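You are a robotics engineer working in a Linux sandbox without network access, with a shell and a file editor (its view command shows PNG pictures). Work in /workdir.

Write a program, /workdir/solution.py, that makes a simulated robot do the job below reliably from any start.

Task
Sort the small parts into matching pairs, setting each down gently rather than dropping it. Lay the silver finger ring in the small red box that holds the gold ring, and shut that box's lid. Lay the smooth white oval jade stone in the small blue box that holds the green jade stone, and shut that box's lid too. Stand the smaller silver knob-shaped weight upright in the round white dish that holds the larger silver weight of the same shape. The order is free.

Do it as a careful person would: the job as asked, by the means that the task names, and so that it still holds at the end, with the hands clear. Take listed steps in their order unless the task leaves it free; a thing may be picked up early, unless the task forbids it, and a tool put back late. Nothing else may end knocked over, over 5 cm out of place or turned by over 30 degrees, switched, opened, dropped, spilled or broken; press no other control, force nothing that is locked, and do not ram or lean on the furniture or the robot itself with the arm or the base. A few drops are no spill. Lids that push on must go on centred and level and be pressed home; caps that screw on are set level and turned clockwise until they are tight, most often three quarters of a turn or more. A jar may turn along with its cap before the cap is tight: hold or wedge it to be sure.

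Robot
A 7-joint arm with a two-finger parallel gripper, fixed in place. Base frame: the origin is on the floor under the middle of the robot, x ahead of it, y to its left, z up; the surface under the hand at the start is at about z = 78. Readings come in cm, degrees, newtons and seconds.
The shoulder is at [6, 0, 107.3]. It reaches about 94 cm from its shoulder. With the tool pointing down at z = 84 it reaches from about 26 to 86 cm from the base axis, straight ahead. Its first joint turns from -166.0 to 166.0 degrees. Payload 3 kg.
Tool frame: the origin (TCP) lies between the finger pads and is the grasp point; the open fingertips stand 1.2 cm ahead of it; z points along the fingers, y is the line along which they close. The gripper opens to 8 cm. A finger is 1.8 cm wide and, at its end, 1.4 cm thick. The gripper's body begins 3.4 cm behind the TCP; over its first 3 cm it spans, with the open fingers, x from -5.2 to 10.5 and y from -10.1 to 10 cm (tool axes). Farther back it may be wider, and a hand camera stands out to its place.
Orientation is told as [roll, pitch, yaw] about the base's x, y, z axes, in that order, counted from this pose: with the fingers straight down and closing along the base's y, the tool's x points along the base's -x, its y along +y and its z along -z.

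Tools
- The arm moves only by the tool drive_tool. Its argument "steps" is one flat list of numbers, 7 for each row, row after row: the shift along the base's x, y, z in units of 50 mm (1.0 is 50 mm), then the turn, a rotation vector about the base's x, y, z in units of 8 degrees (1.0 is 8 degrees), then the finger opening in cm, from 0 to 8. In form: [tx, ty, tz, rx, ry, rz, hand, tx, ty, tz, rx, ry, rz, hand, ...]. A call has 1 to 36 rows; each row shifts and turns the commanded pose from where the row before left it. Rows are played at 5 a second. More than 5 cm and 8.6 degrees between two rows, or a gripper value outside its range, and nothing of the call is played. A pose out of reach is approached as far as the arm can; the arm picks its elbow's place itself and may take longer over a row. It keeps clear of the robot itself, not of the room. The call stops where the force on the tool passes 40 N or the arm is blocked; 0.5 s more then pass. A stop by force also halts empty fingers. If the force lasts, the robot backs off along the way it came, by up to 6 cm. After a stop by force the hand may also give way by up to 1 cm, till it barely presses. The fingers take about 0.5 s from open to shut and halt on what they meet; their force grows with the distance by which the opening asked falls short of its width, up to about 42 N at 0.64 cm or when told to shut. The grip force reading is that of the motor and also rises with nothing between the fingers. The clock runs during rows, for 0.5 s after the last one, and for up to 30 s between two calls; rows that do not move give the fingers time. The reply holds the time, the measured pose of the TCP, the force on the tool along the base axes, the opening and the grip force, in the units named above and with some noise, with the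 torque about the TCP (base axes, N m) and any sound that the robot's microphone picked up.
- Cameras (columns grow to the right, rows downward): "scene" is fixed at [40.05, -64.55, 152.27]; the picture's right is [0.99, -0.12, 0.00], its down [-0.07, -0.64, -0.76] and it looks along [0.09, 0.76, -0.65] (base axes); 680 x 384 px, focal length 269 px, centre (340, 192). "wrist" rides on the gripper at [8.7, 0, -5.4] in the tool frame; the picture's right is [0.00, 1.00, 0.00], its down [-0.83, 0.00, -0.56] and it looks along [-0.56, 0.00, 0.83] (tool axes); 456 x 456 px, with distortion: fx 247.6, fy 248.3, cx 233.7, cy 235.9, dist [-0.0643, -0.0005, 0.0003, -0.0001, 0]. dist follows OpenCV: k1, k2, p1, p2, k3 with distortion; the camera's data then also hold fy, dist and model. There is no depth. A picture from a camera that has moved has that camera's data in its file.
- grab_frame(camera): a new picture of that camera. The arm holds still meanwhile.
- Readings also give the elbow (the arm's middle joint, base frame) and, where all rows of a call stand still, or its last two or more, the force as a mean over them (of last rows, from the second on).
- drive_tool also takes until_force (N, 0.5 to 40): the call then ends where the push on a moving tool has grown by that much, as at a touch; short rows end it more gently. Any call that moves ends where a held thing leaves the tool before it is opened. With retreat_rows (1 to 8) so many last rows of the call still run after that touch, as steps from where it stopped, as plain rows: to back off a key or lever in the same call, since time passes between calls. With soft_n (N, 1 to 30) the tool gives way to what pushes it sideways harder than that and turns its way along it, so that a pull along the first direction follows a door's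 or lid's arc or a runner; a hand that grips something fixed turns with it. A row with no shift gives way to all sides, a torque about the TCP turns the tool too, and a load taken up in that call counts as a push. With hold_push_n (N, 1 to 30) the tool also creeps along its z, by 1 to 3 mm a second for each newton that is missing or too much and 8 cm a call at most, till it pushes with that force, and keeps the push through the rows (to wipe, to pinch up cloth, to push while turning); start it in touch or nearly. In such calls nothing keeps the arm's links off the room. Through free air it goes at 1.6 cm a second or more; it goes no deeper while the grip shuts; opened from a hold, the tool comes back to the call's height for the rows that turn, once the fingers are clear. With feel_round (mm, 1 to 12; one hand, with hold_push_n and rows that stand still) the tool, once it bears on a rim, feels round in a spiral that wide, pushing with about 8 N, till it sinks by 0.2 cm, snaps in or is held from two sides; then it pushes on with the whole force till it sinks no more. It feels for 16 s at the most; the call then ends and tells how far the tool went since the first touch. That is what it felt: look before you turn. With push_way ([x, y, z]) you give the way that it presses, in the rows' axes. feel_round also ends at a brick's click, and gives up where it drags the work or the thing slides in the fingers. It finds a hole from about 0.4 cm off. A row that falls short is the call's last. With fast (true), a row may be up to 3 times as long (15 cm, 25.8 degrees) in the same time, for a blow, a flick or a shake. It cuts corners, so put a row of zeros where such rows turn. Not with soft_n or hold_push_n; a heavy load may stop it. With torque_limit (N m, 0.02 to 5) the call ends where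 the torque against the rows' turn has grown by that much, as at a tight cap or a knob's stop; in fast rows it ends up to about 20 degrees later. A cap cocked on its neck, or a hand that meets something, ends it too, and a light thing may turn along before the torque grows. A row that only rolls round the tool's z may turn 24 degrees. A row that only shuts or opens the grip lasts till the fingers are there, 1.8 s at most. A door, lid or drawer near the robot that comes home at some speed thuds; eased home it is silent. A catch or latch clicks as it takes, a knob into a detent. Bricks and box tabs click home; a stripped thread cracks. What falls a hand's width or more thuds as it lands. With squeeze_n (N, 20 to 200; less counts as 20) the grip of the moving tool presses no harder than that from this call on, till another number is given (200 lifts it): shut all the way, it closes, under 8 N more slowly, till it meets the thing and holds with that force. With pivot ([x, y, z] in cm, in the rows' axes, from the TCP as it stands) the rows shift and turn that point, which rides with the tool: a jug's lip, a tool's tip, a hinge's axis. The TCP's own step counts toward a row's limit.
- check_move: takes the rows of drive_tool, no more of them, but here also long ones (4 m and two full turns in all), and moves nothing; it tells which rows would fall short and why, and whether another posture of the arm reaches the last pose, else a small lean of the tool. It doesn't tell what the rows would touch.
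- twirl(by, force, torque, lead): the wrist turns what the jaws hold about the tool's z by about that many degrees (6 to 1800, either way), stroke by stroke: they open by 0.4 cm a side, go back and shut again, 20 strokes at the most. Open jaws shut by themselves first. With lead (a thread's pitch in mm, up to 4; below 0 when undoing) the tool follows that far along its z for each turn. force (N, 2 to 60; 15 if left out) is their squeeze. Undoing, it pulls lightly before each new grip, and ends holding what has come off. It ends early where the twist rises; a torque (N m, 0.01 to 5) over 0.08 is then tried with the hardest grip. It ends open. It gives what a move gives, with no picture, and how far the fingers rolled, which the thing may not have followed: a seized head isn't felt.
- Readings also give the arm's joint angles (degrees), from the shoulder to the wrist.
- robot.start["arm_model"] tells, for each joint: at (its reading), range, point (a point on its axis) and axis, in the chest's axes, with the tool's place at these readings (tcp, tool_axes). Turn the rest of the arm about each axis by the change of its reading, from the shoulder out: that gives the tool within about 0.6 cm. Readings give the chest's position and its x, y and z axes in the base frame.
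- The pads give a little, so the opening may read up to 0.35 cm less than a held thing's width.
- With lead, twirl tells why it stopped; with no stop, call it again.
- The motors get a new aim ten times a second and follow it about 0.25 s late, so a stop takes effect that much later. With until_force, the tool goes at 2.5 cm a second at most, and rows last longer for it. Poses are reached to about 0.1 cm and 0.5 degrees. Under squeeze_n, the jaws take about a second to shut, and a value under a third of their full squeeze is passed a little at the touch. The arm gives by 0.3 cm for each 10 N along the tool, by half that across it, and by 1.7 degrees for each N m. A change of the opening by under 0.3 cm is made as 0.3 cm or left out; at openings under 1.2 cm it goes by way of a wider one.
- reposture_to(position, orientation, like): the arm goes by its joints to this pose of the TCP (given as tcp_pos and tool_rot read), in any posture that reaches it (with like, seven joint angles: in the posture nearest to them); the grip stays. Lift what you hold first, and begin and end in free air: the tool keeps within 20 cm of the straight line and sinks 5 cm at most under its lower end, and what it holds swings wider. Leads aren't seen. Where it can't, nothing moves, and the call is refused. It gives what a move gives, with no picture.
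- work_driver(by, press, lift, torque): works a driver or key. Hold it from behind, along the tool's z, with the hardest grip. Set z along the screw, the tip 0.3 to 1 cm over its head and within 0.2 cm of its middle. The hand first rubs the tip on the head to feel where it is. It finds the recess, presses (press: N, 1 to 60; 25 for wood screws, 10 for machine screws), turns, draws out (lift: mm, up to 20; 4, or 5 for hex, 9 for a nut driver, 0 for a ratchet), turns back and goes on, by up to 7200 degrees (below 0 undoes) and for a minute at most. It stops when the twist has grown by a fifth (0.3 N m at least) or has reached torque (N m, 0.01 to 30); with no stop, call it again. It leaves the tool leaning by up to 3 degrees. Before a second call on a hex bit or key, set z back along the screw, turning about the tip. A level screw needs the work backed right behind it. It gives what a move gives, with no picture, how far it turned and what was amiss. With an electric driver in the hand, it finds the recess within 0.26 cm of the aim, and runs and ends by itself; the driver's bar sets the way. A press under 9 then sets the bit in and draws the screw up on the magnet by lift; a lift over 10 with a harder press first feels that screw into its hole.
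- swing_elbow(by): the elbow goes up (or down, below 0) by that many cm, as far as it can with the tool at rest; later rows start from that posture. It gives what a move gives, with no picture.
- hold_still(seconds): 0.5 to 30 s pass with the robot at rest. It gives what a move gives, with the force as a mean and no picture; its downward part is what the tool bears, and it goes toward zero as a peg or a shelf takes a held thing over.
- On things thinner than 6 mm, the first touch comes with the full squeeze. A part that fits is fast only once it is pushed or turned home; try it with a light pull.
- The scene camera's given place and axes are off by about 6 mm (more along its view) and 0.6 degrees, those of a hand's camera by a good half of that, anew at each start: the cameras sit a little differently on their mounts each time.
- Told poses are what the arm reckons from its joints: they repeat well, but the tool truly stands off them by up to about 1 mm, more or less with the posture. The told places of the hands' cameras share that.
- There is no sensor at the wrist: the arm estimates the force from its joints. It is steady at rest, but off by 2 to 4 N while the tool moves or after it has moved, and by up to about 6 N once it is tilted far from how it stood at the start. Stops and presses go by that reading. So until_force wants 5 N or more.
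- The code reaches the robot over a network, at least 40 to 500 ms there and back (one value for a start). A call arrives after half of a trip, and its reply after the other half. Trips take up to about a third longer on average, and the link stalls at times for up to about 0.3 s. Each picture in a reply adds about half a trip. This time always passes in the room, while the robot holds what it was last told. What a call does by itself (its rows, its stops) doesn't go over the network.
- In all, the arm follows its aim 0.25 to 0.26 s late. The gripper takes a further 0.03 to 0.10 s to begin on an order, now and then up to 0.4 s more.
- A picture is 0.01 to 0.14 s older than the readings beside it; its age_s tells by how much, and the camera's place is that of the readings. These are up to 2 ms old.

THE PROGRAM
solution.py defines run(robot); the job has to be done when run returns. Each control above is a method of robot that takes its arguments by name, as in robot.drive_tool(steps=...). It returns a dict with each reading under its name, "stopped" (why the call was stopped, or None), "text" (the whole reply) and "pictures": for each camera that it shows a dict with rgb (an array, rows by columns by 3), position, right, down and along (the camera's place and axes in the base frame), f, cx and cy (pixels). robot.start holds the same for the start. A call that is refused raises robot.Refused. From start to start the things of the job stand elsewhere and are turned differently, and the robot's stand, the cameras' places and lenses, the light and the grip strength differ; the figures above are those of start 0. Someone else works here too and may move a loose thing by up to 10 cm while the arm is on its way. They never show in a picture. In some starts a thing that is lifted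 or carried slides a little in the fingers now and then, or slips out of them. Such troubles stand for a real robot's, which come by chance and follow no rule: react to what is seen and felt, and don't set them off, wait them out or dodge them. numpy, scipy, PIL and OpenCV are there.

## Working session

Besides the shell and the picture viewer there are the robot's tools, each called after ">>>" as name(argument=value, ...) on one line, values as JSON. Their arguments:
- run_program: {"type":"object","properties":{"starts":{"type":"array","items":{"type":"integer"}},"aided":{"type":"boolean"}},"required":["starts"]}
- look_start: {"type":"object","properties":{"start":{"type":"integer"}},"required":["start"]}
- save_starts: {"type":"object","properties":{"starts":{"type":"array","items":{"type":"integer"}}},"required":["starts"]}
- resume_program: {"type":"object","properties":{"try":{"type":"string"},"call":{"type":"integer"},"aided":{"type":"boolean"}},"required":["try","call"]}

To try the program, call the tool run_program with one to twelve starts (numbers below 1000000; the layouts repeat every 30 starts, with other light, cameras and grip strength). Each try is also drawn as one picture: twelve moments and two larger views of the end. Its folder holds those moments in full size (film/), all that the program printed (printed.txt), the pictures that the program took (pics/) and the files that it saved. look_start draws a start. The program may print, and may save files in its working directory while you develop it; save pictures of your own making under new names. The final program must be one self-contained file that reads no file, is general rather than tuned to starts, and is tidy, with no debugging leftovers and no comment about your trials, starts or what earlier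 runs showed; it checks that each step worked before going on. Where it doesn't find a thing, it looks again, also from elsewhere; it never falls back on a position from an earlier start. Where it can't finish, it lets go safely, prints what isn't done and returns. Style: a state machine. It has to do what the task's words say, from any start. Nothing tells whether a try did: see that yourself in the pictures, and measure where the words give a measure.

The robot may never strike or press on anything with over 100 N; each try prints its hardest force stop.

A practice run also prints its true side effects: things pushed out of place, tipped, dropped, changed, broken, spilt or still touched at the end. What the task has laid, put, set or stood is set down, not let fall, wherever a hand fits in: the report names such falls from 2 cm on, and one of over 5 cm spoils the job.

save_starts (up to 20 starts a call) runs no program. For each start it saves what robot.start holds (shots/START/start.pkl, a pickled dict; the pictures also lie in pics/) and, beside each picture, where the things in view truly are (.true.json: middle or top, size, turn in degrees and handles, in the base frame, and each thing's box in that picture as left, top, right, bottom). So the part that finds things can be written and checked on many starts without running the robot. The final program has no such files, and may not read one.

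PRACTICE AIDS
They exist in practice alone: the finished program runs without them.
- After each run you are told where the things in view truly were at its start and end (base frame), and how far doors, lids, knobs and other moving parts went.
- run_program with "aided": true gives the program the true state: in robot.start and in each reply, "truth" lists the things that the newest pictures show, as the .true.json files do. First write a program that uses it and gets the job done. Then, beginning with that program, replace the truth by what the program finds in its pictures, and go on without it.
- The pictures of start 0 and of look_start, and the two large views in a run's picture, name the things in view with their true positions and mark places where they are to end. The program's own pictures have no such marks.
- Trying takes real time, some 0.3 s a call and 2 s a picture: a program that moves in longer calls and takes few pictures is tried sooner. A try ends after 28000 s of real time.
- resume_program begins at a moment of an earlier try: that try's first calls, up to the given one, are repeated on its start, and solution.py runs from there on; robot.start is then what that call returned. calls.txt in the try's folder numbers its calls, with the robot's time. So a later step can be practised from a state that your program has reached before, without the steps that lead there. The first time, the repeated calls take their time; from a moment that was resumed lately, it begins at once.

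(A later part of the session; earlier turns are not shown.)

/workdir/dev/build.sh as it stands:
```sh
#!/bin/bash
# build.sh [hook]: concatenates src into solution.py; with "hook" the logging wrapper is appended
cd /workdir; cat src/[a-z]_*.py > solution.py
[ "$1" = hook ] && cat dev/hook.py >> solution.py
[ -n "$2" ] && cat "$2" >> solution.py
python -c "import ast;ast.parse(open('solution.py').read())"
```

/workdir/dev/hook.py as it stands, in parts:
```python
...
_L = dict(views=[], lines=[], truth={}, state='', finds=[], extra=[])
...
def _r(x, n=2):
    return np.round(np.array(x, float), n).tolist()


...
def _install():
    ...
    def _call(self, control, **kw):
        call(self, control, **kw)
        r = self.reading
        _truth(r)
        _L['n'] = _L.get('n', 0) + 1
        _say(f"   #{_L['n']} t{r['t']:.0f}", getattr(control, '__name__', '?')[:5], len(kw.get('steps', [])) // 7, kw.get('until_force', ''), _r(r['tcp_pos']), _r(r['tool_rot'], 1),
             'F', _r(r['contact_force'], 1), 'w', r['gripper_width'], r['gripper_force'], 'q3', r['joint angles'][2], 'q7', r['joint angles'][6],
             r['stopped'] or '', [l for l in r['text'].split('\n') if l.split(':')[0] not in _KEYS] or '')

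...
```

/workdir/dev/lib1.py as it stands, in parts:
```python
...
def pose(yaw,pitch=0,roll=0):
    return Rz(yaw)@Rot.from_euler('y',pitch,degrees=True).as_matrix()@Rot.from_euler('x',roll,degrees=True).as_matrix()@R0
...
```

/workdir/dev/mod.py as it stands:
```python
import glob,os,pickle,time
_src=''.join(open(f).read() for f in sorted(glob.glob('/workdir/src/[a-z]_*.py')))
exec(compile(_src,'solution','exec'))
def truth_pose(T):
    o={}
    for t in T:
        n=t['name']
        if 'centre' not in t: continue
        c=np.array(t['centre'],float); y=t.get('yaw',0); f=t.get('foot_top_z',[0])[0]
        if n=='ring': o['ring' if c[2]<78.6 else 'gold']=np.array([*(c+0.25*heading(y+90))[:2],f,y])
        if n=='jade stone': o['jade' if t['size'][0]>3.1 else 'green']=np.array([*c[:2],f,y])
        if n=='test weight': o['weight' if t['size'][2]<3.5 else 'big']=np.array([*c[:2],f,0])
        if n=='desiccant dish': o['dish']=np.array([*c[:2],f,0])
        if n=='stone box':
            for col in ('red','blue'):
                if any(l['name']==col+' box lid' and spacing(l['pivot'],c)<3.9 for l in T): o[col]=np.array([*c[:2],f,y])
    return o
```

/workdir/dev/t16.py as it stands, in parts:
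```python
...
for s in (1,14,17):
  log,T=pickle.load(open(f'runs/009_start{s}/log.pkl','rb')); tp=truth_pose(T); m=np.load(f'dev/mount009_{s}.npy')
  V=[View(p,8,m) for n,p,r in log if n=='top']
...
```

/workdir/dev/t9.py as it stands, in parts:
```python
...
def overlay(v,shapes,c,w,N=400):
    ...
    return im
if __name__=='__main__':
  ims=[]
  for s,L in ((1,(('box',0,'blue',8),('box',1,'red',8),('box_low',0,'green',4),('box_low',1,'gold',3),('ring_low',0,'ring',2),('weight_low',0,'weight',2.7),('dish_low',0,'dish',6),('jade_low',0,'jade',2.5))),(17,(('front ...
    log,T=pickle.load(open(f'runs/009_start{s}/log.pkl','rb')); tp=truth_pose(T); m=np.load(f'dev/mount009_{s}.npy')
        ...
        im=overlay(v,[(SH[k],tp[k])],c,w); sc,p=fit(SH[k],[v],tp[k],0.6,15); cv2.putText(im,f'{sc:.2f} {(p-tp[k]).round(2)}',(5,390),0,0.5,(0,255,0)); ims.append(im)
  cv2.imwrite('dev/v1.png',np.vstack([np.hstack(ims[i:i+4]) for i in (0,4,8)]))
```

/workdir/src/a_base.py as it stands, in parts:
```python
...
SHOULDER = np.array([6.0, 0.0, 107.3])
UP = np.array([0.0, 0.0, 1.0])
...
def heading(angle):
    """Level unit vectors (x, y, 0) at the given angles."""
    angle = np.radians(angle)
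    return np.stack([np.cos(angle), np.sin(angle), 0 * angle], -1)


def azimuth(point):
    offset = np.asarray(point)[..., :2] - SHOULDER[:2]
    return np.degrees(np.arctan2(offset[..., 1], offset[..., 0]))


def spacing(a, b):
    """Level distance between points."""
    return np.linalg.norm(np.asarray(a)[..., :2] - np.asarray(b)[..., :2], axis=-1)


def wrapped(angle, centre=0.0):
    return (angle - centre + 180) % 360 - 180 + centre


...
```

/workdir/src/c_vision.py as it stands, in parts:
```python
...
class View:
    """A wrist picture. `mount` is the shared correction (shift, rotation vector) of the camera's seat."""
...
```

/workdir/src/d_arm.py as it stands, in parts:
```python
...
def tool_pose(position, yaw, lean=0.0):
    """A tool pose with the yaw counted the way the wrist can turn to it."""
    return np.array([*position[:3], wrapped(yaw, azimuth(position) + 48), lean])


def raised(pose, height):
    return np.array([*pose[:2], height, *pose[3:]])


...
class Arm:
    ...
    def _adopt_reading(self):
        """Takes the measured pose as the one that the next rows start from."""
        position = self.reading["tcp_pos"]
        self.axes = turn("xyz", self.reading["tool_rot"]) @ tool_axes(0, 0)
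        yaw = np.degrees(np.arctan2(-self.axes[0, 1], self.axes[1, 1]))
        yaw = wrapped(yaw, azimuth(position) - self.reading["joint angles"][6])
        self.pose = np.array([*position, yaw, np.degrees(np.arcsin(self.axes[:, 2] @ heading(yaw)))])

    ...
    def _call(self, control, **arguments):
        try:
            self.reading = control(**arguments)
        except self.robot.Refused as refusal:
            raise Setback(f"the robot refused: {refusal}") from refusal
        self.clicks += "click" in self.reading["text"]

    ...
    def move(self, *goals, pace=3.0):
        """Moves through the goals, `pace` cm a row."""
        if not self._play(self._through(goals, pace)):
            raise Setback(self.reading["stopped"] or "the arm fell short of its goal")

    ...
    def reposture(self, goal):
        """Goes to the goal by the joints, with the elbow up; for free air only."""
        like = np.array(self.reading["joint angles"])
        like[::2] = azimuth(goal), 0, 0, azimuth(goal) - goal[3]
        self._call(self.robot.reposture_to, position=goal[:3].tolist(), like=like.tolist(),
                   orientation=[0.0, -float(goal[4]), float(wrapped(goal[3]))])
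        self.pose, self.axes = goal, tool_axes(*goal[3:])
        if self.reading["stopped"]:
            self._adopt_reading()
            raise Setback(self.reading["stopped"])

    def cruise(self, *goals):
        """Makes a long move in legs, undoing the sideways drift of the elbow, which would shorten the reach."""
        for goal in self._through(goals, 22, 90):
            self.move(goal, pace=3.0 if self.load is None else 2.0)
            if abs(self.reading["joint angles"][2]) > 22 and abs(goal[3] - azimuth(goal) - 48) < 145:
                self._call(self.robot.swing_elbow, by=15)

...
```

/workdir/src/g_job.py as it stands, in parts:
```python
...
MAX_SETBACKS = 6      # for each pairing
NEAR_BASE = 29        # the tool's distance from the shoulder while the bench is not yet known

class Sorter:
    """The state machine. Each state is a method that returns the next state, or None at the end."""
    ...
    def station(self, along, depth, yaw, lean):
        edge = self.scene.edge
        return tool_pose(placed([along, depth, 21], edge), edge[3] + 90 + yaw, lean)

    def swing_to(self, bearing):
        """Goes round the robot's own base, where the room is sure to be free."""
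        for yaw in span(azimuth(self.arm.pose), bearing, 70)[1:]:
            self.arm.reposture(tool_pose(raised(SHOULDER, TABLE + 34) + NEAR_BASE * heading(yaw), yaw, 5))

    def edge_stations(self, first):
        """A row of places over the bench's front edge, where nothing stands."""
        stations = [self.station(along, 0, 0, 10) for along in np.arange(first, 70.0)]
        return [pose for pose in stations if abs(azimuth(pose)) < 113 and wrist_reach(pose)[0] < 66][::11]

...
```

```bash
cd /workdir; cat > dev/x1.py <<'E'


def run(robot):
    _L['t0'] = 0
    _install()
    s = Sorter(robot); arm = s.arm
    def show(n): print(n, _r(arm.reading['tcp_pos'],0), _r(arm.reading['joint angles'],0), _r(arm.reading['elbow'],0), [l[:200] for l in arm.reading['text'].split('\n') if l.split(':')[0] not in _KEYS and not l.startswith('joints allow')] or '')
    def P(r, a, z=112): return tool_pose(raised(SHOULDER, z) + r * heading(a), a, 5)
    def T(n, f):
        try: f(); show(n)
        except Setback as e: show(n + ' !! ' + str(e)[:60])
    arm.move(np.array([*raised(SHOULDER, arm.pose[2]) + 29 * heading(azimuth(arm.pose)), *arm.pose[3:]]))
    T('rep', lambda: arm.reposture(P(29, -100)))
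    T('rep29', lambda: arm.reposture(P(29, -65)))
    T('rep33', lambda: arm.reposture(P(33, -65)))
    T('rep33', lambda: arm.reposture(P(33, -30)))
    T('rep33', lambda: arm.reposture(P(33, 30)))
    T('rep33', lambda: arm.reposture(P(33, -30)))
    T('drive', lambda: arm.move(*[P(29, a) for a in (-30, -10, 10, 32)]))
    T('swing', lambda: arm._call(robot.swing_elbow, by=5))
    T('swing', lambda: arm._call(robot.swing_elbow, by=15))
    T('out', lambda: arm.move(tool_pose([40, 22, 99], 0, 10)))
    T('rep', lambda: arm.reposture(tool_pose([40, 22, 99], 0, 10)))
    for y in (11, 0, -11): T('rep', lambda: arm.reposture(tool_pose([36, y, 99], 0, 10)))
E
dev/build.sh hook dev/x1.py
```

```text
(no output)
```

>>> run_program(starts=[3], aided=true)

```text
start 3: the program ran to its end; ended at 26 s after 15 calls; force stops 0; side effects: none; picture: runs/014_start3/film.png
truly, at the start (base frame, cm): ring middle [60.8, -13.7, 78.4], turned -149.0 degrees; stone box middle [46.4, -3.4, 79.3], turned 4.0 degrees; red box lid middle [46.0, 1.9, 84.5], turned to 105.0 degrees (shut 0.0, open 105.0); jade stone middle [76.3, -25.4, 78.9], turned 58.0 degrees; stone box middle [54.0, -42.0, 79.3], turned -90.0 degrees; blue box lid middle [59.3, -42.0, 84.5], turned to 105.0 degrees (shut 0.0, open 105.0); test weight middle [57.1, -34.5, 79.6], turned 158.0 degrees; gel dish top [54.0, -60.0, 78.4], turned -90.0 degrees; test weight middle [54.0, -58.5, 80.4], turned -90.0 degrees; desiccant dish middle [54.0, -60.0, 80.0], turned -90.0 degrees
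truly, at the end (base frame, cm): ring middle [60.8, -13.7, 78.4], turned -149.0 degrees; stone box middle [46.4, -3.4, 79.3], turned 4.0 degrees; red box lid middle [46.0, 1.9, 84.5], turned to 105.0 degrees (shut 0.0, open 105.0); jade stone middle [76.3, -25.4, 78.9], turned 58.0 degrees; stone box middle [54.0, -42.0, 79.3], turned -90.0 degrees; blue box lid middle [59.3, -42.0, 84.5], turned to 105.0 degrees (shut 0.0, open 105.0); test weight middle [57.1, -34.5, 79.6], turned 158.0 degrees; gel dish top [54.0, -60.0, 78.4], turned -90.0 degrees; ring middle [45.2, -3.7, 78.8], turned 4.0 degrees; microscope lamp switch middle [59.4, 7.8, 81.5], turned to -12.0 degrees (shut -12.0, open 12.0); focus knob middle [63.5, 14.8, 97.7], turned to -0.8 degrees (shut -90.0, open 180.0); zoom knob middle [65.9, 9.9, 111.9], turned to 0.0 degrees (shut 0.0, open 180.0); jade stone middle [54.0, -41.0, 78.9], turned -90.0 degrees; test ticket middle [73.5, -17.0, 78.0], turned -87.0 degrees
truly, parts that move: red box lid turns from 0 (shut) to 105 (open) degrees: 105 at the start, 105 to 105 on the way, 105 at the end; blue box lid turns from 0 (shut) to 105 (open) degrees: 105 at the start, 105 to 105 on the way, 105 at the end; zoom knob turns from 0 (shut) to 180 (open) degrees: 0 at the start, 0 to 0 on the way, 0 at the end; focus knob turns from -90 (shut) to 180 (open) degrees: -0.8 at the start, -0.8 to -0.8 on the way, -0.8 at the end; microscope head slides from -6 (shut) to 12 (open) mm: -0 at the start, -0 to -0 on the way, -0 at the end; microscope lamp switch turns from -12 (shut) to 12 (open) degrees: -12 at the start, -12 to -12 on the way, -12 at the end
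rep [1.0, -29.0, 112.0] [-98.0, -54.0, -2.0, 157.0, -2.0, 72.0, 2.0] [9.0, 21.0, 132.0] 
rep29 !! the robot refused: it found no way there; nothing moved [1.0, -29.0, 112.0] [-98.0, -54.0, -2.0, 157.0, -2.0, 72.0, 2.0] [9.0, 21.0, 132.0] 
rep33 [20.0, -30.0, 112.0] [-57.0, -46.0, -6.0, 153.0, -5.0, 68.0, 4.0] [-4.0, 14.0, 135.0] 
rep33 [35.0, -16.0, 112.0] [-29.0, -45.0, -0.0, 153.0, -1.0, 68.0, 0.0] [-9.0, 8.0, 135.0] 
rep33 [35.0, 17.0, 112.0] [29.0, -45.0, 1.0, 153.0, 0.0, 68.0, -0.0] [-9.0, -8.0, 135.0] 
rep33 [35.0, -17.0, 112.0] [-29.0, -45.0, -1.0, 153.0, -0.0, 68.0, 0.0] [-9.0, 8.0, 135.0] 
drive [31.0, 15.0, 112.0] [27.0, -54.0, 4.0, 157.0, 4.0, 72.0, -4.0] [-13.0, -9.0, 132.0] 
swing [31.0, 15.0, 112.0] [27.0, -54.0, 4.0, 157.0, 4.0, 72.0, -3.0] [-13.0, -9.0, 132.0] ['out of reach, approached as far as the arm can: row 1']
swing [31.0, 15.0, 112.0] [27.0, -54.0, 4.0, 157.0, 4.0, 72.0, -3.0] [-13.0, -9.0, 132.0] ['out of reach, approached as far as the arm can: row 1']
out [40.0, 22.0, 99.0] [15.0, -23.0, 21.0, 157.0, 4.0, 37.0, 32.0] [0.0, 2.0, 139.0] 
rep [40.0, 22.0, 99.0] [29.0, -22.0, 6.0, 157.0, -6.0, 37.0, 39.0] [2.0, -1.0, 140.0] 
rep [36.0, 11.0, 99.0] [29.0, -42.0, -9.0, 171.0, -15.0, 42.0, 32.0] [-7.0, -8.0, 136.0] 
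rep !! the robot refused: it found no way there; nothing moved [36.0, 11.0, 99.0] [29.0, -42.0, -9.0, 171.0, -15.0, 42.0, 32.0] [-7.0, -8.0, 136.0] 
rep [36.0, -11.0, 99.0] [-19.0, -42.0, -3.0, 172.0, 3.0, 41.0, -24.0] [-8.0, 4.0, 136.0]
```

```bash
cd /workdir; python - <<'E'
s=open('src/d_arm.py').read()
old=s[s.index('        self._call(self.robot.reposture_to'):s.index('    def cruise')]
new='''        try:
            self._call(self.robot.reposture_to, position=goal[:3].tolist(), like=like.tolist(),
                       orientation=[0.0, -float(goal[4]), float(wrapped(goal[3]))])
            self._adopt_reading()
        except Setback:
            self.move(goal)

'''
s=s.replace(old,new).replace("Goes to the goal by the joints, with the elbow up; for free air only.","Goes to a nearby goal in free air: by the joints, which keeps the elbow up, or else straight.")
open('src/d_arm.py','w').write(s)
s=open('src/g_job.py').read()
s=s.replace("NEAR_BASE = 29 ","NEAR_BASE = 33 ").replace("bearing, 70)[1:]","bearing, 36)[1:]")
s=s.replace("        stations = [self.station(along, 0, 0, 10) for","        depth = max(0, NEAR_BASE - spacing(self.scene.edge, SHOULDER))\n        stations = [self.station(along, depth, 0, 10) for")
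open('src/g_job.py','w').write(s)
s=open('dev/hook.py').read()
s=s.replace("if l.split(':')[0] not in _KEYS]","if l.split(':')[0] not in _KEYS and not l.startswith('joints allow')]")
open('dev/hook.py','w').write(s)
E
dev/build.sh hook
```

```text
(no output)
```

>>> run_program(starts=[3], aided=true)

```text
start 3: the program ran to its end; ended at 481 s after 218 calls; force stops 0; side effects: none; picture: runs/015_start3/film.png
truly, at the start (base frame, cm): ring middle [60.8, -13.7, 78.4], turned -149.0 degrees; stone box middle [46.4, -3.4, 79.3], turned 4.0 degrees; red box lid middle [46.0, 1.9, 84.5], turned to 105.0 degrees (shut 0.0, open 105.0); jade stone middle [76.3, -25.4, 78.9], turned 58.0 degrees; stone box middle [54.0, -42.0, 79.3], turned -90.0 degrees; blue box lid middle [59.3, -42.0, 84.5], turned to 105.0 degrees (shut 0.0, open 105.0); test weight middle [57.1, -34.5, 79.6], turned 158.0 degrees; gel dish top [54.0, -60.0, 78.4], turned -90.0 degrees; test weight middle [54.0, -58.5, 80.4], turned -90.0 degrees; desiccant dish middle [54.0, -60.0, 80.0], turned -90.0 degrees
truly, at the end (base frame, cm): ring middle [60.7, -13.8, 78.4], turned -150.0 degrees; stone box middle [46.4, -3.4, 79.3], turned 4.0 degrees; red box lid middle [46.0, 1.9, 84.5], turned to 105.0 degrees (shut 0.0, open 105.0); jade stone middle [76.5, -25.2, 78.9], turned 34.0 degrees; stone box middle [54.0, -42.0, 79.3], turned -90.0 degrees; blue box lid middle [59.3, -42.0, 84.5], turned to 105.0 degrees (shut 0.0, open 105.0); test weight middle [54.4, -60.5, 80.0], turned 163.0 degrees; gel dish top [54.0, -60.0, 78.4], turned -90.0 degrees; citrine stone middle [75.8, -30.7, 79.0], turned 105.0 degrees; test ticket middle [73.5, -17.0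, 78.0], turned -87.0 degrees; amethyst stone middle [71.0, -31.5, 79.1], turned -83.0 degrees; sorting tray middle [73.5, -34.0, 78.6], turned -90.0 degrees; quartz stone middle [75.7, -37.4, 79.0], turned 152.0 degrees; ruby stone middle [70.6, -36.4, 79.0], turned -36.0 degrees; crumpled tissue middle [84.1, -41.7, 78.8]; tare button middle [91.5, -42.5, 82.4], slid to -0.0 (shut 0.0, open 0.2)
truly, parts that move: red box lid turns from 0 (shut) to 105 (open) degrees: 105 at the start, 105 to 105 on the way, 105 at the end; blue box lid turns from 0 (shut) to 105 (open) degrees: 105 at the start, 105 to 105 on the way, 105 at the end; zoom knob turns from 0 (shut) to 180 (open) degrees: 0 at the start, 0 to 0 on the way, 0 at the end; focus knob turns from -90 (shut) to 180 (open) degrees: -0.8 at the start, -0.8 to -0.8 on the way, -0.8 at the end; microscope head slides from -6 (shut) to 12 (open) mm: -0 at the start, -0 to -0 on the way, -0 at the end; microscope lamp switch turns from -12 (shut) to 12 (open) degrees: -12 at the start, -12 to -12 on the way, -12 at the end; cabinet plus button slides from 0 (shut) to 2 (open) mm: -0 at the start, -0 to -0 on the way, -0 at the end; cabinet minus button slides from 0 (shut) to 2 (open) mm: -0 at the start, -0 to -0 on the way, -0 at the end
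pick: the white jade does not hold still
place: there is no room for the hand at the red box
place: there is no room for the hand at the red box
pick: the white jade does not hold still
place: there is no room for the hand at the blue box
place: there is no room for the hand at the blue box
pick: there is no room for the hand at the silver ring
pick: there is no room for the hand at the silver ring
pick: there is no room for the hand at the white jade
pick: there is no room for the hand at the silver ring
pick: there is no room for the hand at the white jade
pick: there is no room for the hand at the silver ring
Not done: the white jade is not in the blue box.
Not done: the blue box is not shut.
Not done: the silver ring is not in the red box.
Not done: the red box is not shut.
```

```bash
cd /workdir; cat > dev/lg.sh <<'E'
#!/bin/bash
# compact view of a log: lg.sh run [from] [to]; hides plain moves
awk '!/^   #/ || /look|[0-9] [0-9]+ [0-9]+ \[/ || /\[.[a-z]/ || /stop|force|touch/' /workdir/runs/$1/log.txt | grep -v ' look ' | sed 's/, /,/g; s/  */ /g' | cut -c1-210 | sed -n "${2:-1},${3:-400}p"
E
chmod +x dev/lg.sh; dev/lg.sh 015_start3 1 95
```

```text
== survey cpu 0
 find blue box OK 0.5 tilt 105 [53.96,-41.93,78.0,-90.0] next 0.37 err [-0.04,0.07,0.0,0.0]
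 find red box OK 0.56 tilt 105 [46.37,-3.38,78.0,3.75] next 0.31 err [-0.03,0.02,0.0,-0.25]
 find white dish OK 0.5 tilt 0 [53.93,-59.93,78.0,0.0] next 0.33 err [-0.07,0.07,0.0,0.0]
 find green jade OK 0.52 tilt 0 [53.83,-41.01,78.4,-91.88] next - err [-0.17,-0.01,0.0,-1.88]
 find white jade OK 0.49 tilt 0 [76.43,-25.38,78.4,55.31] next 0.32 err [0.13,0.02,0.0,-2.69]
 find gold ring OK 0.46 tilt 0 [45.12,-3.41,78.4,6.56] next - err [-0.06,0.04,0.0,2.56]
 find silver ring OK 0.33 tilt 0 [60.62,-14.03,78.0,-160.31] next 0.1 err [-0.31,-0.11,0.0,-11.31]
 find large weight OK 0.38 tilt 0 [54.1,-58.48,78.4,0.0] next - err [0.1,0.02,0.0,0.0]
 find small weight OK 0.27 tilt 0 [57.08,-34.47,78.0,0.0] next 0.15 err [-0.02,0.03,0.0,0.0]
== choose cpu 23
== pick white jade cpu 31
 plan 8.16 [76.34,-25.51,79.87,55.31,10.0] 3.7
 #42 t80 call 0 [76.29,-25.52,92.93] [-0.6,-10.1,55.4] F [-0.4,-0.7,0.5] w 7.99 0.0 q3 18.0 q7 -75.8 ['out of reach,approached as far as the arm can: row 1']
 #43 t82 call 2 [76.29,-25.52,92.91] [-0.6,-10.0,55.4] F [-0.1,-2.2,-0.2] w 3.7 0.0 q3 18.0 q7 -75.7 ['mean force: [-0.23,-2.16,-0.27]']
 find white jade OK 0.63 tilt 0 [76.28,-25.41,78.4,58.12] next - err [-0.02,-0.01,0.0,0.12]
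 plan 17.14 [75.78,-25.68,79.92,28.13,15.0] 2.8
 #46 t86 call 2 [75.69,-25.68,92.95] [-0.3,-14.9,28.2] F [0.8,-1.6,2.8] w 2.78 0.1 q3 14.7 q7 -53.4 ['mean force: [0.84,-1.65,2.84]']
 find white jade OK 0.61 tilt 0 [76.28,-25.39,78.4,59.06] next - err [-0.02,0.01,0.0,1.06]
 plan 23.29 [75.4,-25.8,80.02,-145.94,-30.0] 2.7
 #50 t95 call 2 [75.46,-25.69,92.92] [0.0,30.3,-145.6] F [0.1,0.4,0.4] w 2.78 0.2 q3 -7.0 q7 91.4 ['mean force: [0.09,0.38,0.4]']
 find white jade OK 0.55 tilt 0 [76.37,-25.11,78.4,66.56] next - err [0.07,0.29,0.0,8.56]
 plan 19.17 [76.13,-25.29,79.73,36.56,0.0] 3.0
 #55 t104 call 2 [76.34,-25.14,92.9] [-0.5,0.0,36.9] F [-1.0,-0.8,0.4] w 3.08 0.0 q3 7.2 q7 -53.7 ['mean force: [-0.94,-0.8,0.39]']
 find white jade OK 0.59 tilt 0 [76.3,-25.55,78.4,66.56] next - err [0.0,-0.15,0.0,8.56]
 plan 23.43 [75.44,-26.0,80.02,-143.44,-30.0] 3.0
 find white jade OK 0.55 tilt 0 [76.27,-25.17,78.4,67.5] next - err [-0.03,0.23,0.0,9.5]
 plan 13.29 [75.93,-25.49,79.87,42.5,10.0] 2.7
 #64 t125 call 2 [76.05,-25.35,92.96] [-0.4,-9.9,42.6] F [0.9,0.2,3.3] w 2.7 0.0 q3 13.2 q7 -64.5 ['mean force: [0.92,0.0,3.17]']
 find white jade OK 0.64 tilt 0 [76.26,-25.4,78.4,58.12] next - err [-0.04,0.0,0.0,0.12]
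 plan 17.06 [75.75,-25.66,79.92,28.12,15.0] 2.8
 #67 t129 call 2 [75.91,-25.6,92.95] [-0.2,-14.7,28.3] F [2.3,1.1,0.5] w 2.7 0.0 q3 12.4 q7 -54.3 ['mean force: [2.24,0.98,0.56]']
 find white jade OK 0.58 tilt 0 [76.16,-25.43,78.4,47.81] next - err [-0.14,-0.03,0.0,-10.19]
 plan 11.23 [75.83,-25.61,79.8,27.81,5.0] 2.6
 #69 t134 call 2 [75.91,-25.6,92.96] [-0.2,-14.7,28.3] F [2.1,0.9,0.6] w 2.7 0.1 q3 12.4 q7 -54.3 ['mean force: [2.2,0.96,0.51]']
 find white jade OK 0.55 tilt 0 [76.08,-25.42,78.4,52.5] next - err [-0.22,-0.02,0.0,-5.5]
 plan 23.62 [75.58,-25.77,79.75,-150.94,-30.0] 3.0
 #77 t148 call 2 [75.63,-25.75,93.0] [0.3,30.3,-150.5] F [0.0,1.3,0.8] w 3.0 0.0 q3 -9.1 q7 94.9 ['mean force: [0.02,1.21,0.87]']
 find white jade OK 0.57 tilt 0 [76.06,-25.49,78.13,45.0] next - err [-0.24,-0.09,-0.27,-13.0]
 plan 9.54 [75.75,-25.71,79.54,35.0,5.0] 3.1
 #82 t160 call 2 [75.99,-25.73,93.03] [-0.3,-4.8,35.2] F [0.1,-3.2,2.8] w 3.0 0.0 q3 8.1 q7 -55.2 ['mean force: [0.2,-3.12,2.71]']
 find white jade OK 0.62 tilt 0 [76.42,-25.28,78.13,57.19] next - err [0.12,0.12,-0.27,-0.81]
!! SETBACK pick the white jade does not hold still
== recover white jade cpu 53
== choose white jade cpu 53
== pick silver ring cpu 61
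 plan 7.95 [60.65,-14.11,79.4,109.69,5.0] 4.0
 #85 t174 call 0 [60.95,-14.22,93.02] [0.0,-5.0,109.9] F [1.0,-2.1,2.6] w 3.0 0.0 q3 26.5 q7 -122.2 ['out of reach,approached as far as the arm can: row 1']
 #86 t175 call 2 [60.95,-14.22,93.02] [0.0,-5.0,109.9] F [1.0,-1.9,2.5] w 4.0 0.1 q3 26.5 q7 -122.2 ['mean force: [1.01,-1.93,2.55]']
 find silver ring OK 0.29 tilt 0 [60.75,-13.88,78.0,-151.88] next - err [-0.18,0.04,0.0,-2.88]
 plan 7.62 [60.79,-13.96,79.4,118.12,5.0] 4.0
 find silver ring OK 0.19 tilt 0 [60.84,-13.88,78.0,-148.12] next - err [-0.09,0.04,0.0,0.88]
 plan 7.63 [60.85,-13.92,79.37,121.88,5.0] 4.0
 #92 t187 call 18 6 [61.15,-14.04,79.3] [-0.2,-4.7,122.0] F [0.4,0.5,2.2] w 4.0 0.1 q3 21.6 q7 -127.1 stopped in row 17: the force on the tool changed by as much as was asked; the commanded pose now lies on the
 #94 t190 call 2 [60.77,-13.87,79.43] [0.3,-5.3,122.0] F [1.2,-1.0,0.6] w 2.16 17.6 q3 21.9 q7 -127.3 ['mean force: [1.24,-1.03,0.57]']
== place silver ring cpu 67
 plan 7.38 [46.48,-5.16,80.75,93.75,5.0] 0.0
 #98 t197 call 0 [46.4,-5.14,93.01] [0.4,-5.3,94.2] F [1.6,-2.0,2.2] w 2.16 18.0 q3 30.9 q7 -115.5 ['out of reach,approached as far as the arm can: row 1']
 find red box OK 0.32 tilt 25 [46.11,-2.32,78.0,4.69] next 0.3 err [-0.29,1.08,0.0,0.69]
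 find gold ring OK 0.46 tilt 0 [45.11,-3.42,78.4,5.62] next - err [-0.08,0.03,0.0,1.62]
 plan inf None 0.0
!! SETBACK place there is no room for the hand at the red box
== recover silver ring cpu 68
== place silver ring cpu 68
 plan inf None 0.0
!! SETBACK place there is no room for the hand at the red box
== recover silver ring cpu 68
== put_back silver ring cpu 68
 #101 t201 call 0 [60.78,-13.88,92.98] [0.1,-5.4,122.2] F [-1.9,-0.8,2.7] w 2.16 17.4 q3 28.7 q7 -133.0 ['out of reach,approached as far as the arm can: row 1']
 #102 t207 call 28 6 [60.81,-13.92,79.4] [0.1,-5.4,122.2] F [0.7,-0.9,3.6] w 2.16 17.3 q3 22.0 q7 -127.7 stopped in row 28: the force on the tool changed by as much as was asked; the commanded pose now lies on 
 #106 t212 call 2 [60.8,-13.82,93.02] [0.1,-5.4,122.2] F [-0.3,-0.1,1.9] w 7.94 0.1 q3 28.5 q7 -133.0 ['mean force: [-0.23,-0.15,1.84]']
 #108 t214 call 0 [58.02,-9.01,92.99] [0.1,0.2,119.8] F [-2.0,1.8,0.2] w 7.94 0.1 q3 29.6 q7 -124.3 ['out of reach,approached as far as the arm can: row 1']
 find silver ring OK 0.5 tilt 0 [60.72,-13.92,78.0,-152.81] next 0.04 err [-0.1,0.09,0.0,-2.81]
== choose silver ring cpu 70
== pick white jade cpu 77
 plan 8.61 [76.32,-25.4,79.6,52.19,10.0] 3.7
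 #112 t233 call 2 [76.3,-25.35,92.98] [0.0,-9.8,51.9] F [0.6,0.2,2.0] w 3.65 0.1 q3 14.8 q7 -73.4 ['mean force: [1.11,0.0,1.95]']
 find white jade OK 0.7 tilt 0 [76.35,-25.29,78.13,57.19] next - err [0.05,0.11,-0.27,-0.81]
 plan 17.11 [75.84,-25.55,79.65,27.19,15.0] 2.8
 #115 t237 call 2 [75.88,-25.57,93.0] [-0.1,-14.8,27.2] F [-2.7,-1.0,0.7] w 2.94 0.1 q3 11.9 q7 -53.3 ['mean force: [-2.61,-0.98,0.77]']
 find white jade OK 0.68 tilt 0 [76.43,-25.32,78.13,59.06] next - err [0.13,0.08,-0.27,1.06]
 plan 16.96 [75.93,-25.59,79.65,29.06,15.0] 2.8
 find white jade OK 0.57 tilt 0 [76.48,-25.25,78.13,58.12] next - err [0.18,0.15,-0.27,0.12]
 plan 23.61 [75.55,-25.79,79.83,-150.94,-30.0] 3.0
 #124 t252 call 2 [75.68,-25.9,92.98] [0.0,30.2,-151.3] F [0.0,-0.7,1.2] w 2.94 0.0 q3 -9.9 q7 95.4 ['mean force: [-0.06,-0.7,1.2]']
 find white jade OK 0.59 tilt 0 [76.25,-25.4,78.21,58.12] next - err [-0.05,0.0,-0.19,0.12]
 plan 11.74 [75.86,-25.65,79.68,33.12,10.0] 2.7
 #129 t264 call 2 [75.96,-25.64,93.02] [0.1,-9.7,33.1] F [0.8,0.4,-0.1] w 2.65 0.1 q3 9.8 q7 -56.2 ['mean force: [0.75,0.56,-0.23]']
 find white jade OK 0.61 tilt 0 [76.38,-25.31,78.21,58.12] next - err [0.08,0.09,-0.19,0.12]
 plan 16.99 [75.88,-25.58,79.73,28.12,15.0] 2.8
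 #131 t267 call 2 [75.96,-25.64,93.02] [0.1,-9.7,33.1] F [0.8,0.6,-0.3] w 2.65 0.1 q3 9.8 q7 -56.2 ['mean force: [0.82,0.61,-0.23]']
 find white jade OK 0.57 tilt 0 [76.43,-25.3,78.21,58.12] next - err [0.13,0.1,-0.19,0.12]
 plan 24.04 [75.54,-25.94,79.92,208.12,-30.0] 2.8
 #138 t279 call 0 [75.75,-25.74,93.07] [0.0,15.1,148.0] F [-0.4,-0.2,2.4] w 2.65 0.0 q3 16.8 q7 -155.4 ['out of reach,approached as far as the arm can: row 1']
 find white jade OK 0.55 tilt 0 [76.34,-25.09,78.3,69.38] next - err [0.04,0.31,-0.1,11.38]
```

```bash
cd /workdir; cat > dev/vw.py <<'E'
import sys; sys.path.insert(0,'dev')
from t9 import *
def load(run):
    d=pickle.load(open(f'runs/{run}/log.pkl','rb'))
    for e in d['views']: e['v']=View(e['pic'],e['width'],e['mount'],e['load'])
    return d
def sheet(ims,n=4,name='dev/v1.png'):
    ims=list(ims)
    while len(ims)%n: ims.append(0*ims[0])
    cv2.imwrite(name,np.vstack([np.hstack(ims[i:i+n]) for i in range(0,len(ims),n)]))
def full(e,i,S=0.8):
    v=e['v']; im=v.rgb[:,:,::-1].astype(float); im=np.uint8(255*np.clip(im/np.percentile(im,99.5),0,1)**0.75).copy()
    c,_=cv2.findContours(np.uint8(~v.clear),cv2.RETR_LIST,cv2.CHAIN_APPROX_NONE); cv2.drawContours(im,c,-1,(0,200,0),1)
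    im=cv2.resize(im,None,fx=S,fy=S,interpolation=cv2.INTER_AREA); cv2.putText(im,f"{i} {e['state']}",(3,14),0,0.5,(0,255,255)); return im
if __name__=='__main__':
    d=load(sys.argv[1]); idx=[int(a) for a in sys.argv[2:]]
    sheet([full(d['views'][i],i) for i in idx])
E
grep -n -A1 ' look ' runs/015_start3/log.txt | grep -B1 find | grep -v '^--' | paste - - | awk '{print $4,$7,$8,$9,$10}' | sed -n 1,30p | tr '\n' ';'; python dev/vw.py 015_start3 10 11 12 13 14 15 16 24 25 26 27 28
```

```text
11 blue box OK 0.5;17 green jade OK 0.52;18 white jade OK 0.63;19 white jade OK 0.61;20 white jade OK 0.55;21 white jade OK 0.59;22 white jade OK 0.55;23 white jade OK 0.64;24 white jade OK 0.58;25 white jade OK 0.55;26 white jade OK 0.57;27 white jade OK 0.62;28 silver ring OK 0.29;29 silver ring OK 0.19;30 red box OK 0.32;31 silver ring OK 0.5;32 white jade OK 0.7;33 white jade OK 0.68;34 white jade OK 0.57;35 white jade OK 0.59;36 white jade OK 0.61;37 white jade OK 0.57;38 white jade OK 0.55;39 white jade OK 0.61;40 white jade OK 0.6;41 white jade OK 0.59;42 small weight OK 0.38;43 small weight OK 0.28;44 white dish OK 0.69;45 white dish NO 0.3;
```

View /workdir/dev/v1.png

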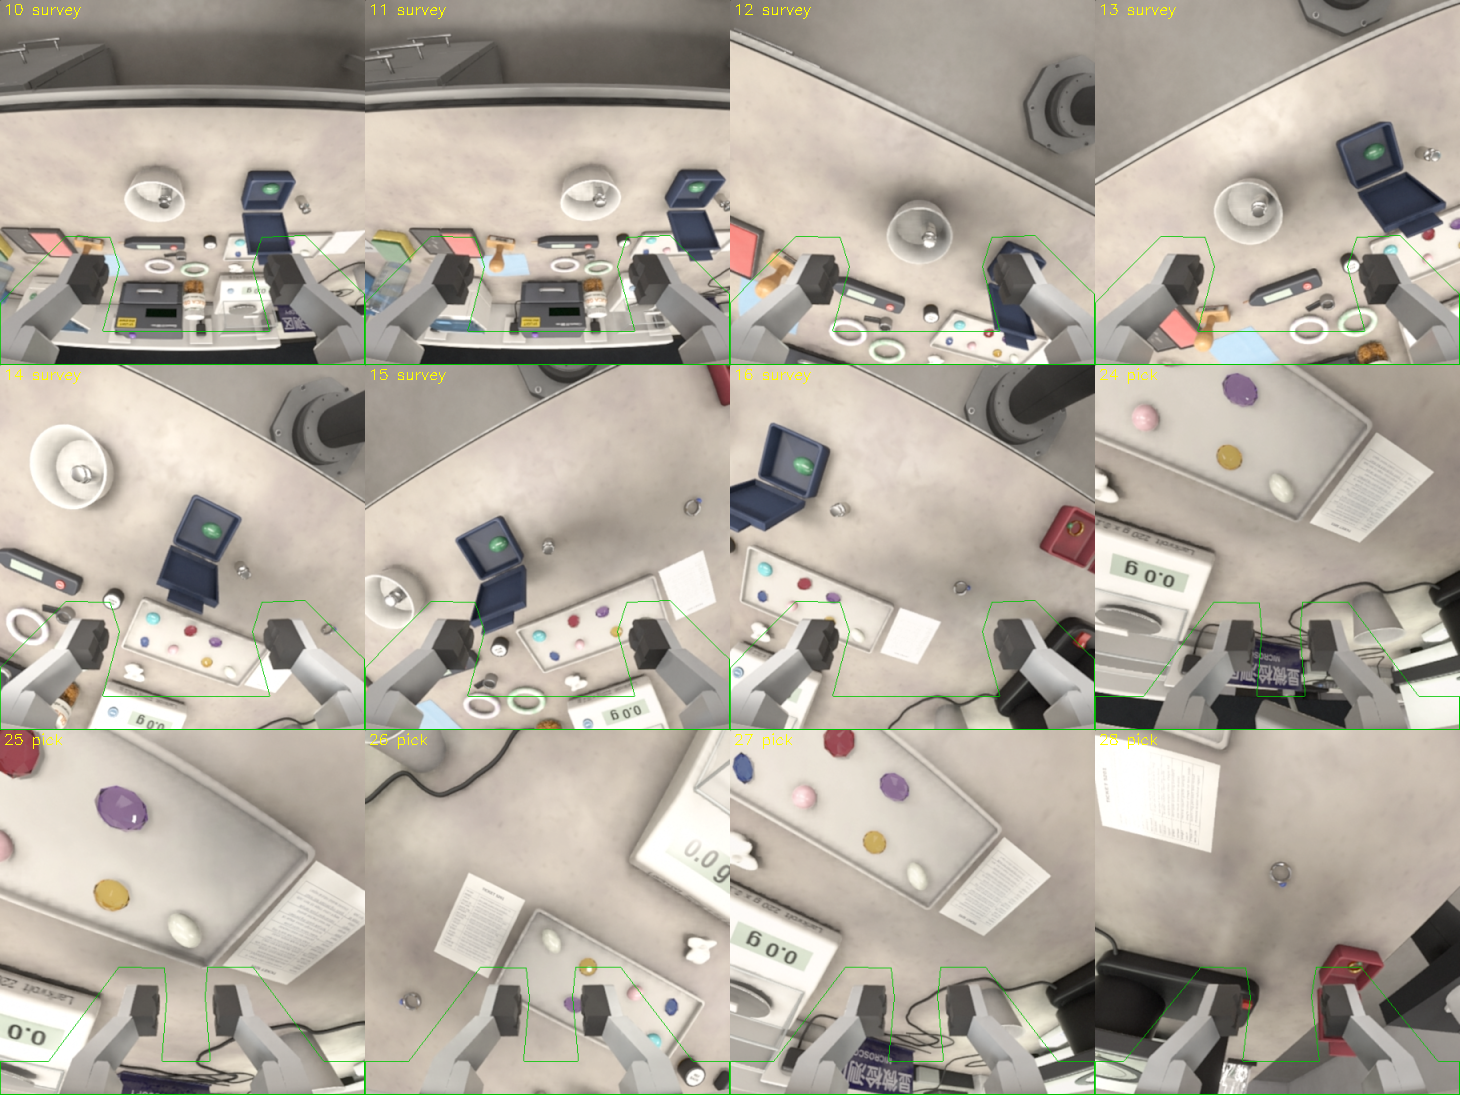

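```bash
cd /workdir; python dev/vw.py 015_start3 29 30 43 44 45 46 47 48; grep -n -A60 '== pick small' runs/015_start3/log.txt | sed 's/, /,/g; s/  */ /g; s/\[.mean force.*//' | cut -c1-330 | head -42
```

```text
234:== pick small weight cpu 108
235- plan 13.44 [56.92,-34.03,80.21,-70.0,20.0] 3.6
236- #155 t324 call 7 [66.25,-30.06,93.03] [-0.2,5.3,-110.7] F [0.0,-0.3,1.8] w 2.94 0.0 q3 -14.0 q7 74.0 
237- #156 t326 call 7 [56.87,-34.08,93.04] [0.1,-19.9,-69.9] F [0.8,0.6,1.6] w 2.94 0.1 q3 -21.8 q7 51.1 
238- #157 t327 call 2 [56.87,-34.1,93.05] [0.0,-19.9,-70.0] F [1.0,1.0,2.0] w 3.54 0.2 q3 -21.8 q7 51.1 
239- #158 look 42
240- find small weight OK 0.38 tilt 0 [57.1,-34.55,78.0,0.0] next - err [0.0,-0.05,0.0,0.0]
241- plan 13.33 [56.94,-34.11,80.21,-70.0,20.0] 3.6
242- #159 t330 call 6 [56.85,-34.15,85.29] [0.1,-19.9,-70.0] F [-1.7,-2.1,2.4] w 3.54 0.1 q3 -20.8 q7 52.2 
243- #160 look 43
244- find small weight OK 0.28 tilt 0 [57.07,-34.48,78.0,0.0] next - err [-0.03,0.02,0.0,0.0]
245- plan 16.09 [57.11,-34.43,80.15,-80.0,25.0] 3.6
246- #161 t333 call 2 [57.0,-34.43,85.18] [-0.1,-24.7,-80.2] F [0.5,0.1,1.0] w 3.54 0.0 q3 -31.7 q7 68.0 
247- #162 t337 call 17 6 [57.01,-34.46,80.23] [-0.1,-24.6,-80.2] F [0.1,-2.5,3.9] w 3.54 0.0 q3 -29.8 q7 68.9 
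248- #163 t338 call 2 [57.02,-34.45,80.24] [0.0,-24.6,-80.2] F [0.1,-2.4,4.1] w 1.7 18.3 q3 -29.8 q7 68.9 
249- #164 t340 call 3 [57.02,-34.46,82.31] [0.0,-24.6,-80.2] F [0.9,-2.8,0.2] w 1.7 17.7 q3 -30.6 q7 68.2 
250- #165 t341 call 6 [57.05,-34.41,93.13] [-0.1,-24.6,-80.2] F [0.1,-1.6,1.2] w 1.7 17.9 q3 -33.9 q7 67.0 
251-== place small weight cpu 112
252- plan 12.81 [54.61,-60.43,80.85,-75.0,25.0] 0.0
253- #166 t344 call 7 [55.74,-47.53,93.12] [0.4,-24.7,-77.8] F [0.6,-1.5,2.6] w 1.7 18.7 q3 -25.5 q7 45.0 
254- #167 t345 call 0 [55.75,-47.51,93.14] [0.3,-24.7,-77.8] F [0.7,-1.5,2.1] w 1.7 17.6 q3 -25.5 q7 45.1 ['out of reach,approached as far as the arm can: row 1']
255- #168 t347 call 7 [54.54,-60.45,93.14] [0.0,-24.8,-75.1] F [1.5,0.8,2.0] w 1.7 17.8 q3 -17.8 q7 28.1 
256- #169 look 44
257- find white dish OK 0.69 tilt 0 [53.97,-59.97,78.0,0.0] next - err [-0.03,0.03,0.0,0.0]
258- find large weight OK 0.36 tilt 0 [53.97,-58.51,78.4,0.0] next - err [-0.03,-0.01,0.0,0.0]
259- plan 12.79 [54.5,-60.47,80.85,-75.0,25.0] 0.0
260- #170 t350 call 5 [54.36,-60.56,86.04] [0.0,-24.9,-75.2] F [1.0,-2.5,3.1] w 1.7 17.6 q3 -17.0 q7 28.7 
261- #171 look 45
262- find white dish NO 0.3 tilt 0 [54.11,-59.95,78.0,0.0] next - err [0.11,0.05,0.0,0.0]
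263- find white dish OK 0.43 tilt 0 [54.01,-59.95,78.0,0.0] next 0.12 err [0.01,0.05,0.0,0.0]
264- find large weight OK 0.36 tilt 0 [53.97,-58.5,78.4,0.0] next - err [-0.03,-0.0,0.0,0.0]
265- plan 12.79 [54.5,-60.41,80.85,-75.0,25.0] 0.0
266- #172 t352 call 1 [54.47,-60.54,86.01] [0.0,-24.8,-75.2] F [0.0,-2.5,2.1] w 1.7 18.0 q3 -17.0 q7 28.7 
267- #173 t357 call 23 6 [54.45,-60.46,80.63] [0.0,-24.8,-75.2] F [0.4,-1.8,2.6] w 1.7 17.9 q3 -16.3 q7 29.3 stopped in row 23: the force on the tool changed by as much as was asked; the commanded pose now lies on the row's line,as far along as the tool got ["stopped in row 23: the force on the tool changed by as much as was ask
268- #174 t358 call 2 [54.45,-60.46,80.63] [0.0,-24.8,-75.1] F [0.8,-2.1,2.1] w 2.4 0.0 q3 -16.3 q7 29.3 
269- #175 t359 call 3 [54.42,-60.47,82.59] [-0.1,-24.8,-75.1] F [0.4,-0.6,1.1] w 2.4 0.1 q3 -16.7 q7 29.0 
270- #176 t361 call 6 [54.42,-60.46,92.96] [0.0,-24.8,-75.1] F [0.9,-1.3,2.1] w 2.4 0.1 q3 -18.5 q7 27.7 
271-== verify small weight cpu 115
272- #177 t363 call 2 [54.41,-60.48,92.97] [0.0,-24.8,-75.2] F [0.8,-1.2,2.1] w 7.99 0.0 q3 -18.5 q7 27.7 
273- #178 t365 call 10 [50.01,-63.78,92.98] [0.1,0.2,-135.1] F [-0.8,1.0,3.5] w 7.99 0.0 q3 -22.2 q7 72.1 
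274- #179 t366 call 0 [49.91,-63.87,93.01] [0.1,0.1,-135.0] F [1.0,0.1,1.8] w 7.99 0.0 q3 -9.1 q7 76.3 ['out of reach,approached as far as the arm can: row 1']
275- #180 look 46
```

View /workdir/dev/v1.png

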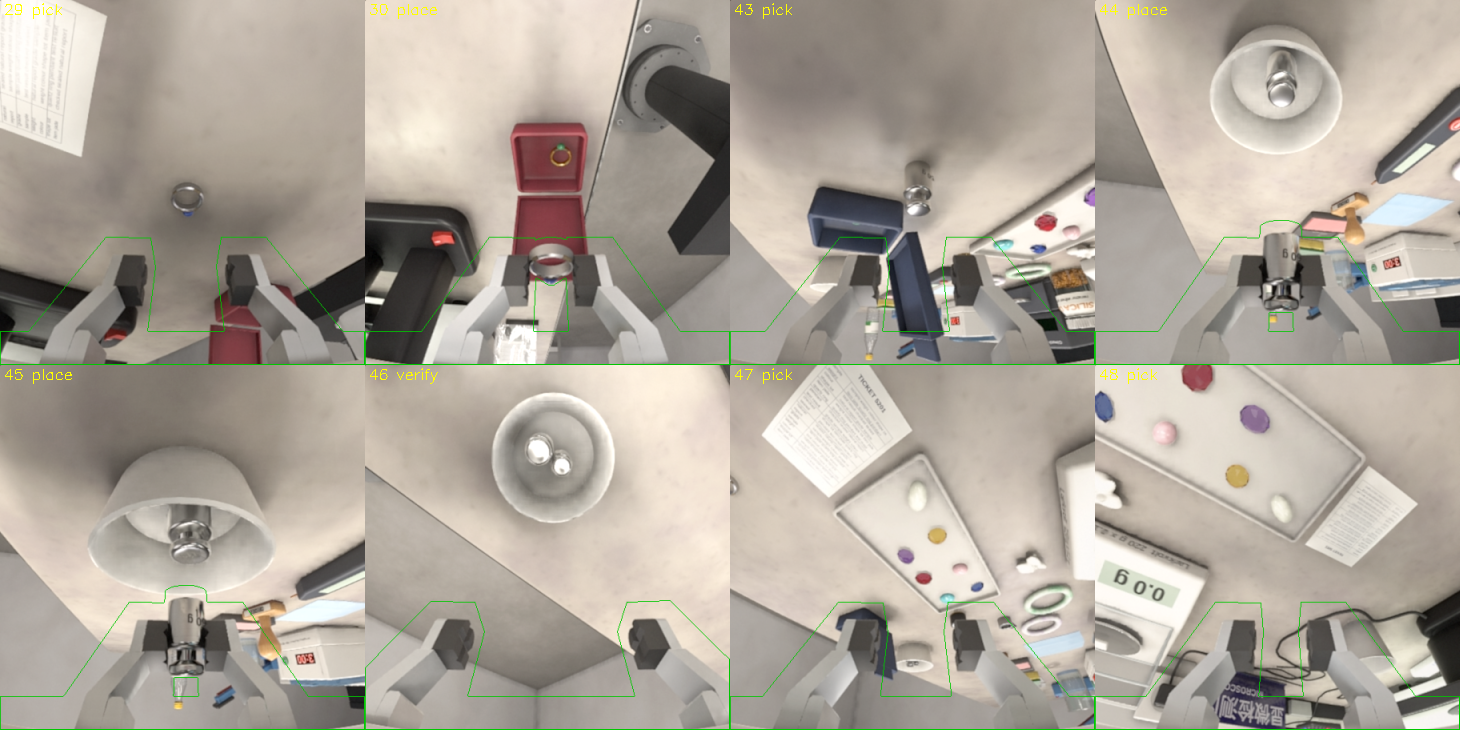

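```bash
cd /workdir; cat > dev/t17.py <<'E'
import sys; sys.path.insert(0,'dev')
from vw import *
L=[]
d=load('015_start3')
for i in (14,24,25): L.append((d['views'][i]['v'],d['views'][i]['truth']['jade']))
for s in (1,14,17):
    log,T=pickle.load(open(f'runs/009_start{s}/log.pkl','rb')); tp=truth_pose(T); m=np.load(f'dev/mount009_{s}.npy')
    L+= [(View(p,8,m),tp['jade']) for n,p,r in log if n=='jade_low']
    if s==14: L+= [(View(p,8,m),tp['jade']) for n,p,r in log if n=='jade']
rows=[[],[],[],[]]
for v,p in L:
    t=np.log(v.smooth+0.05); keep=v.rgb
    for j,x in enumerate((None,t[...,1]-t[...,0],t[...,1]-t[...,2],t[...,1]-(t[...,0]+t[...,2])/2)):
        if x is not None: v.rgb=np.repeat(np.uint8(np.clip(100+1200*x,0,255))[...,None],3,2)
        rows[j].append(overlay(v,[(SH['jade'],p)] if j in(0,3) else [],p[:3]+.5*UP,3,200))
    v.rgb=keep
cv2.imwrite('dev/v1.png',np.vstack([np.hstack(r) for r in rows]))
E
python dev/t17.py; grep -n -B12 -A3 'no room for the hand at the blue' runs/015_start3/log.txt | sed 's/, /,/g; s/  */ /g; s/\[.mean force.*//' | cut -c1-170 | head -16
```

```text
308- plan 8.26 [52.19,-42.09,80.96,0.0,15.0] 0.0
309- #201 t421 call 8 [63.94,-33.76,92.98] [-0.1,-14.7,14.5] F [1.3,-0.3,0.8] w 1.59 20.1 q3 19.8 q7 -50.0 
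310- #202 t423 call 8 [52.13,-42.01,92.96] [0.1,-15.0,-0.1] F [-0.1,0.0,1.5] w 1.59 19.8 q3 16.0 q7 -52.4 
311- #203 look 50
312- find blue box OK 0.32 tilt 105 [53.97,-41.93,78.0,-90.0] next 0.3 err [-0.03,0.07,0.0,0.0]
313- find green jade OK 0.46 tilt 0 [53.81,-40.91,78.4,-79.69] next - err [-0.19,0.09,0.0,10.31]
314- plan 8.12 [52.2,-42.09,80.95,0.0,15.0] 0.0
315- #204 t426 call 5 [52.14,-42.06,85.92] [0.1,-15.0,-0.1] F [-0.9,0.3,2.6] w 1.59 20.0 q3 16.5 q7 -52.4 
316- #205 look 51
317- find blue box OK 0.36 tilt 0 [53.15,-42.48,78.0,-90.0] next 0.21 err [-0.85,-0.48,0.0,0.0]
318- find green jade OK 0.46 tilt 0 [53.81,-40.91,78.4,-79.69] next - err [-0.19,0.09,0.0,10.31]
319- plan inf None 0.0
320:!! SETBACK place there is no room for the hand at the blue box
321-== recover white jade cpu 139
322- #206 t428 call 3 [52.14,-42.07,87.93] [0.1,-15.0,-0.1] F [-1.5,-0.4,1.1] w 1.59 19.4 q3 16.7 q7 -52.2 
323- #207 t430 call 3 [52.15,-42.01,92.96] [0.1,-15.0,-0.1] F [-0.6,-1.7,0.4] w 1.59 19.9 q3 17.2 q7 -51.9 
```

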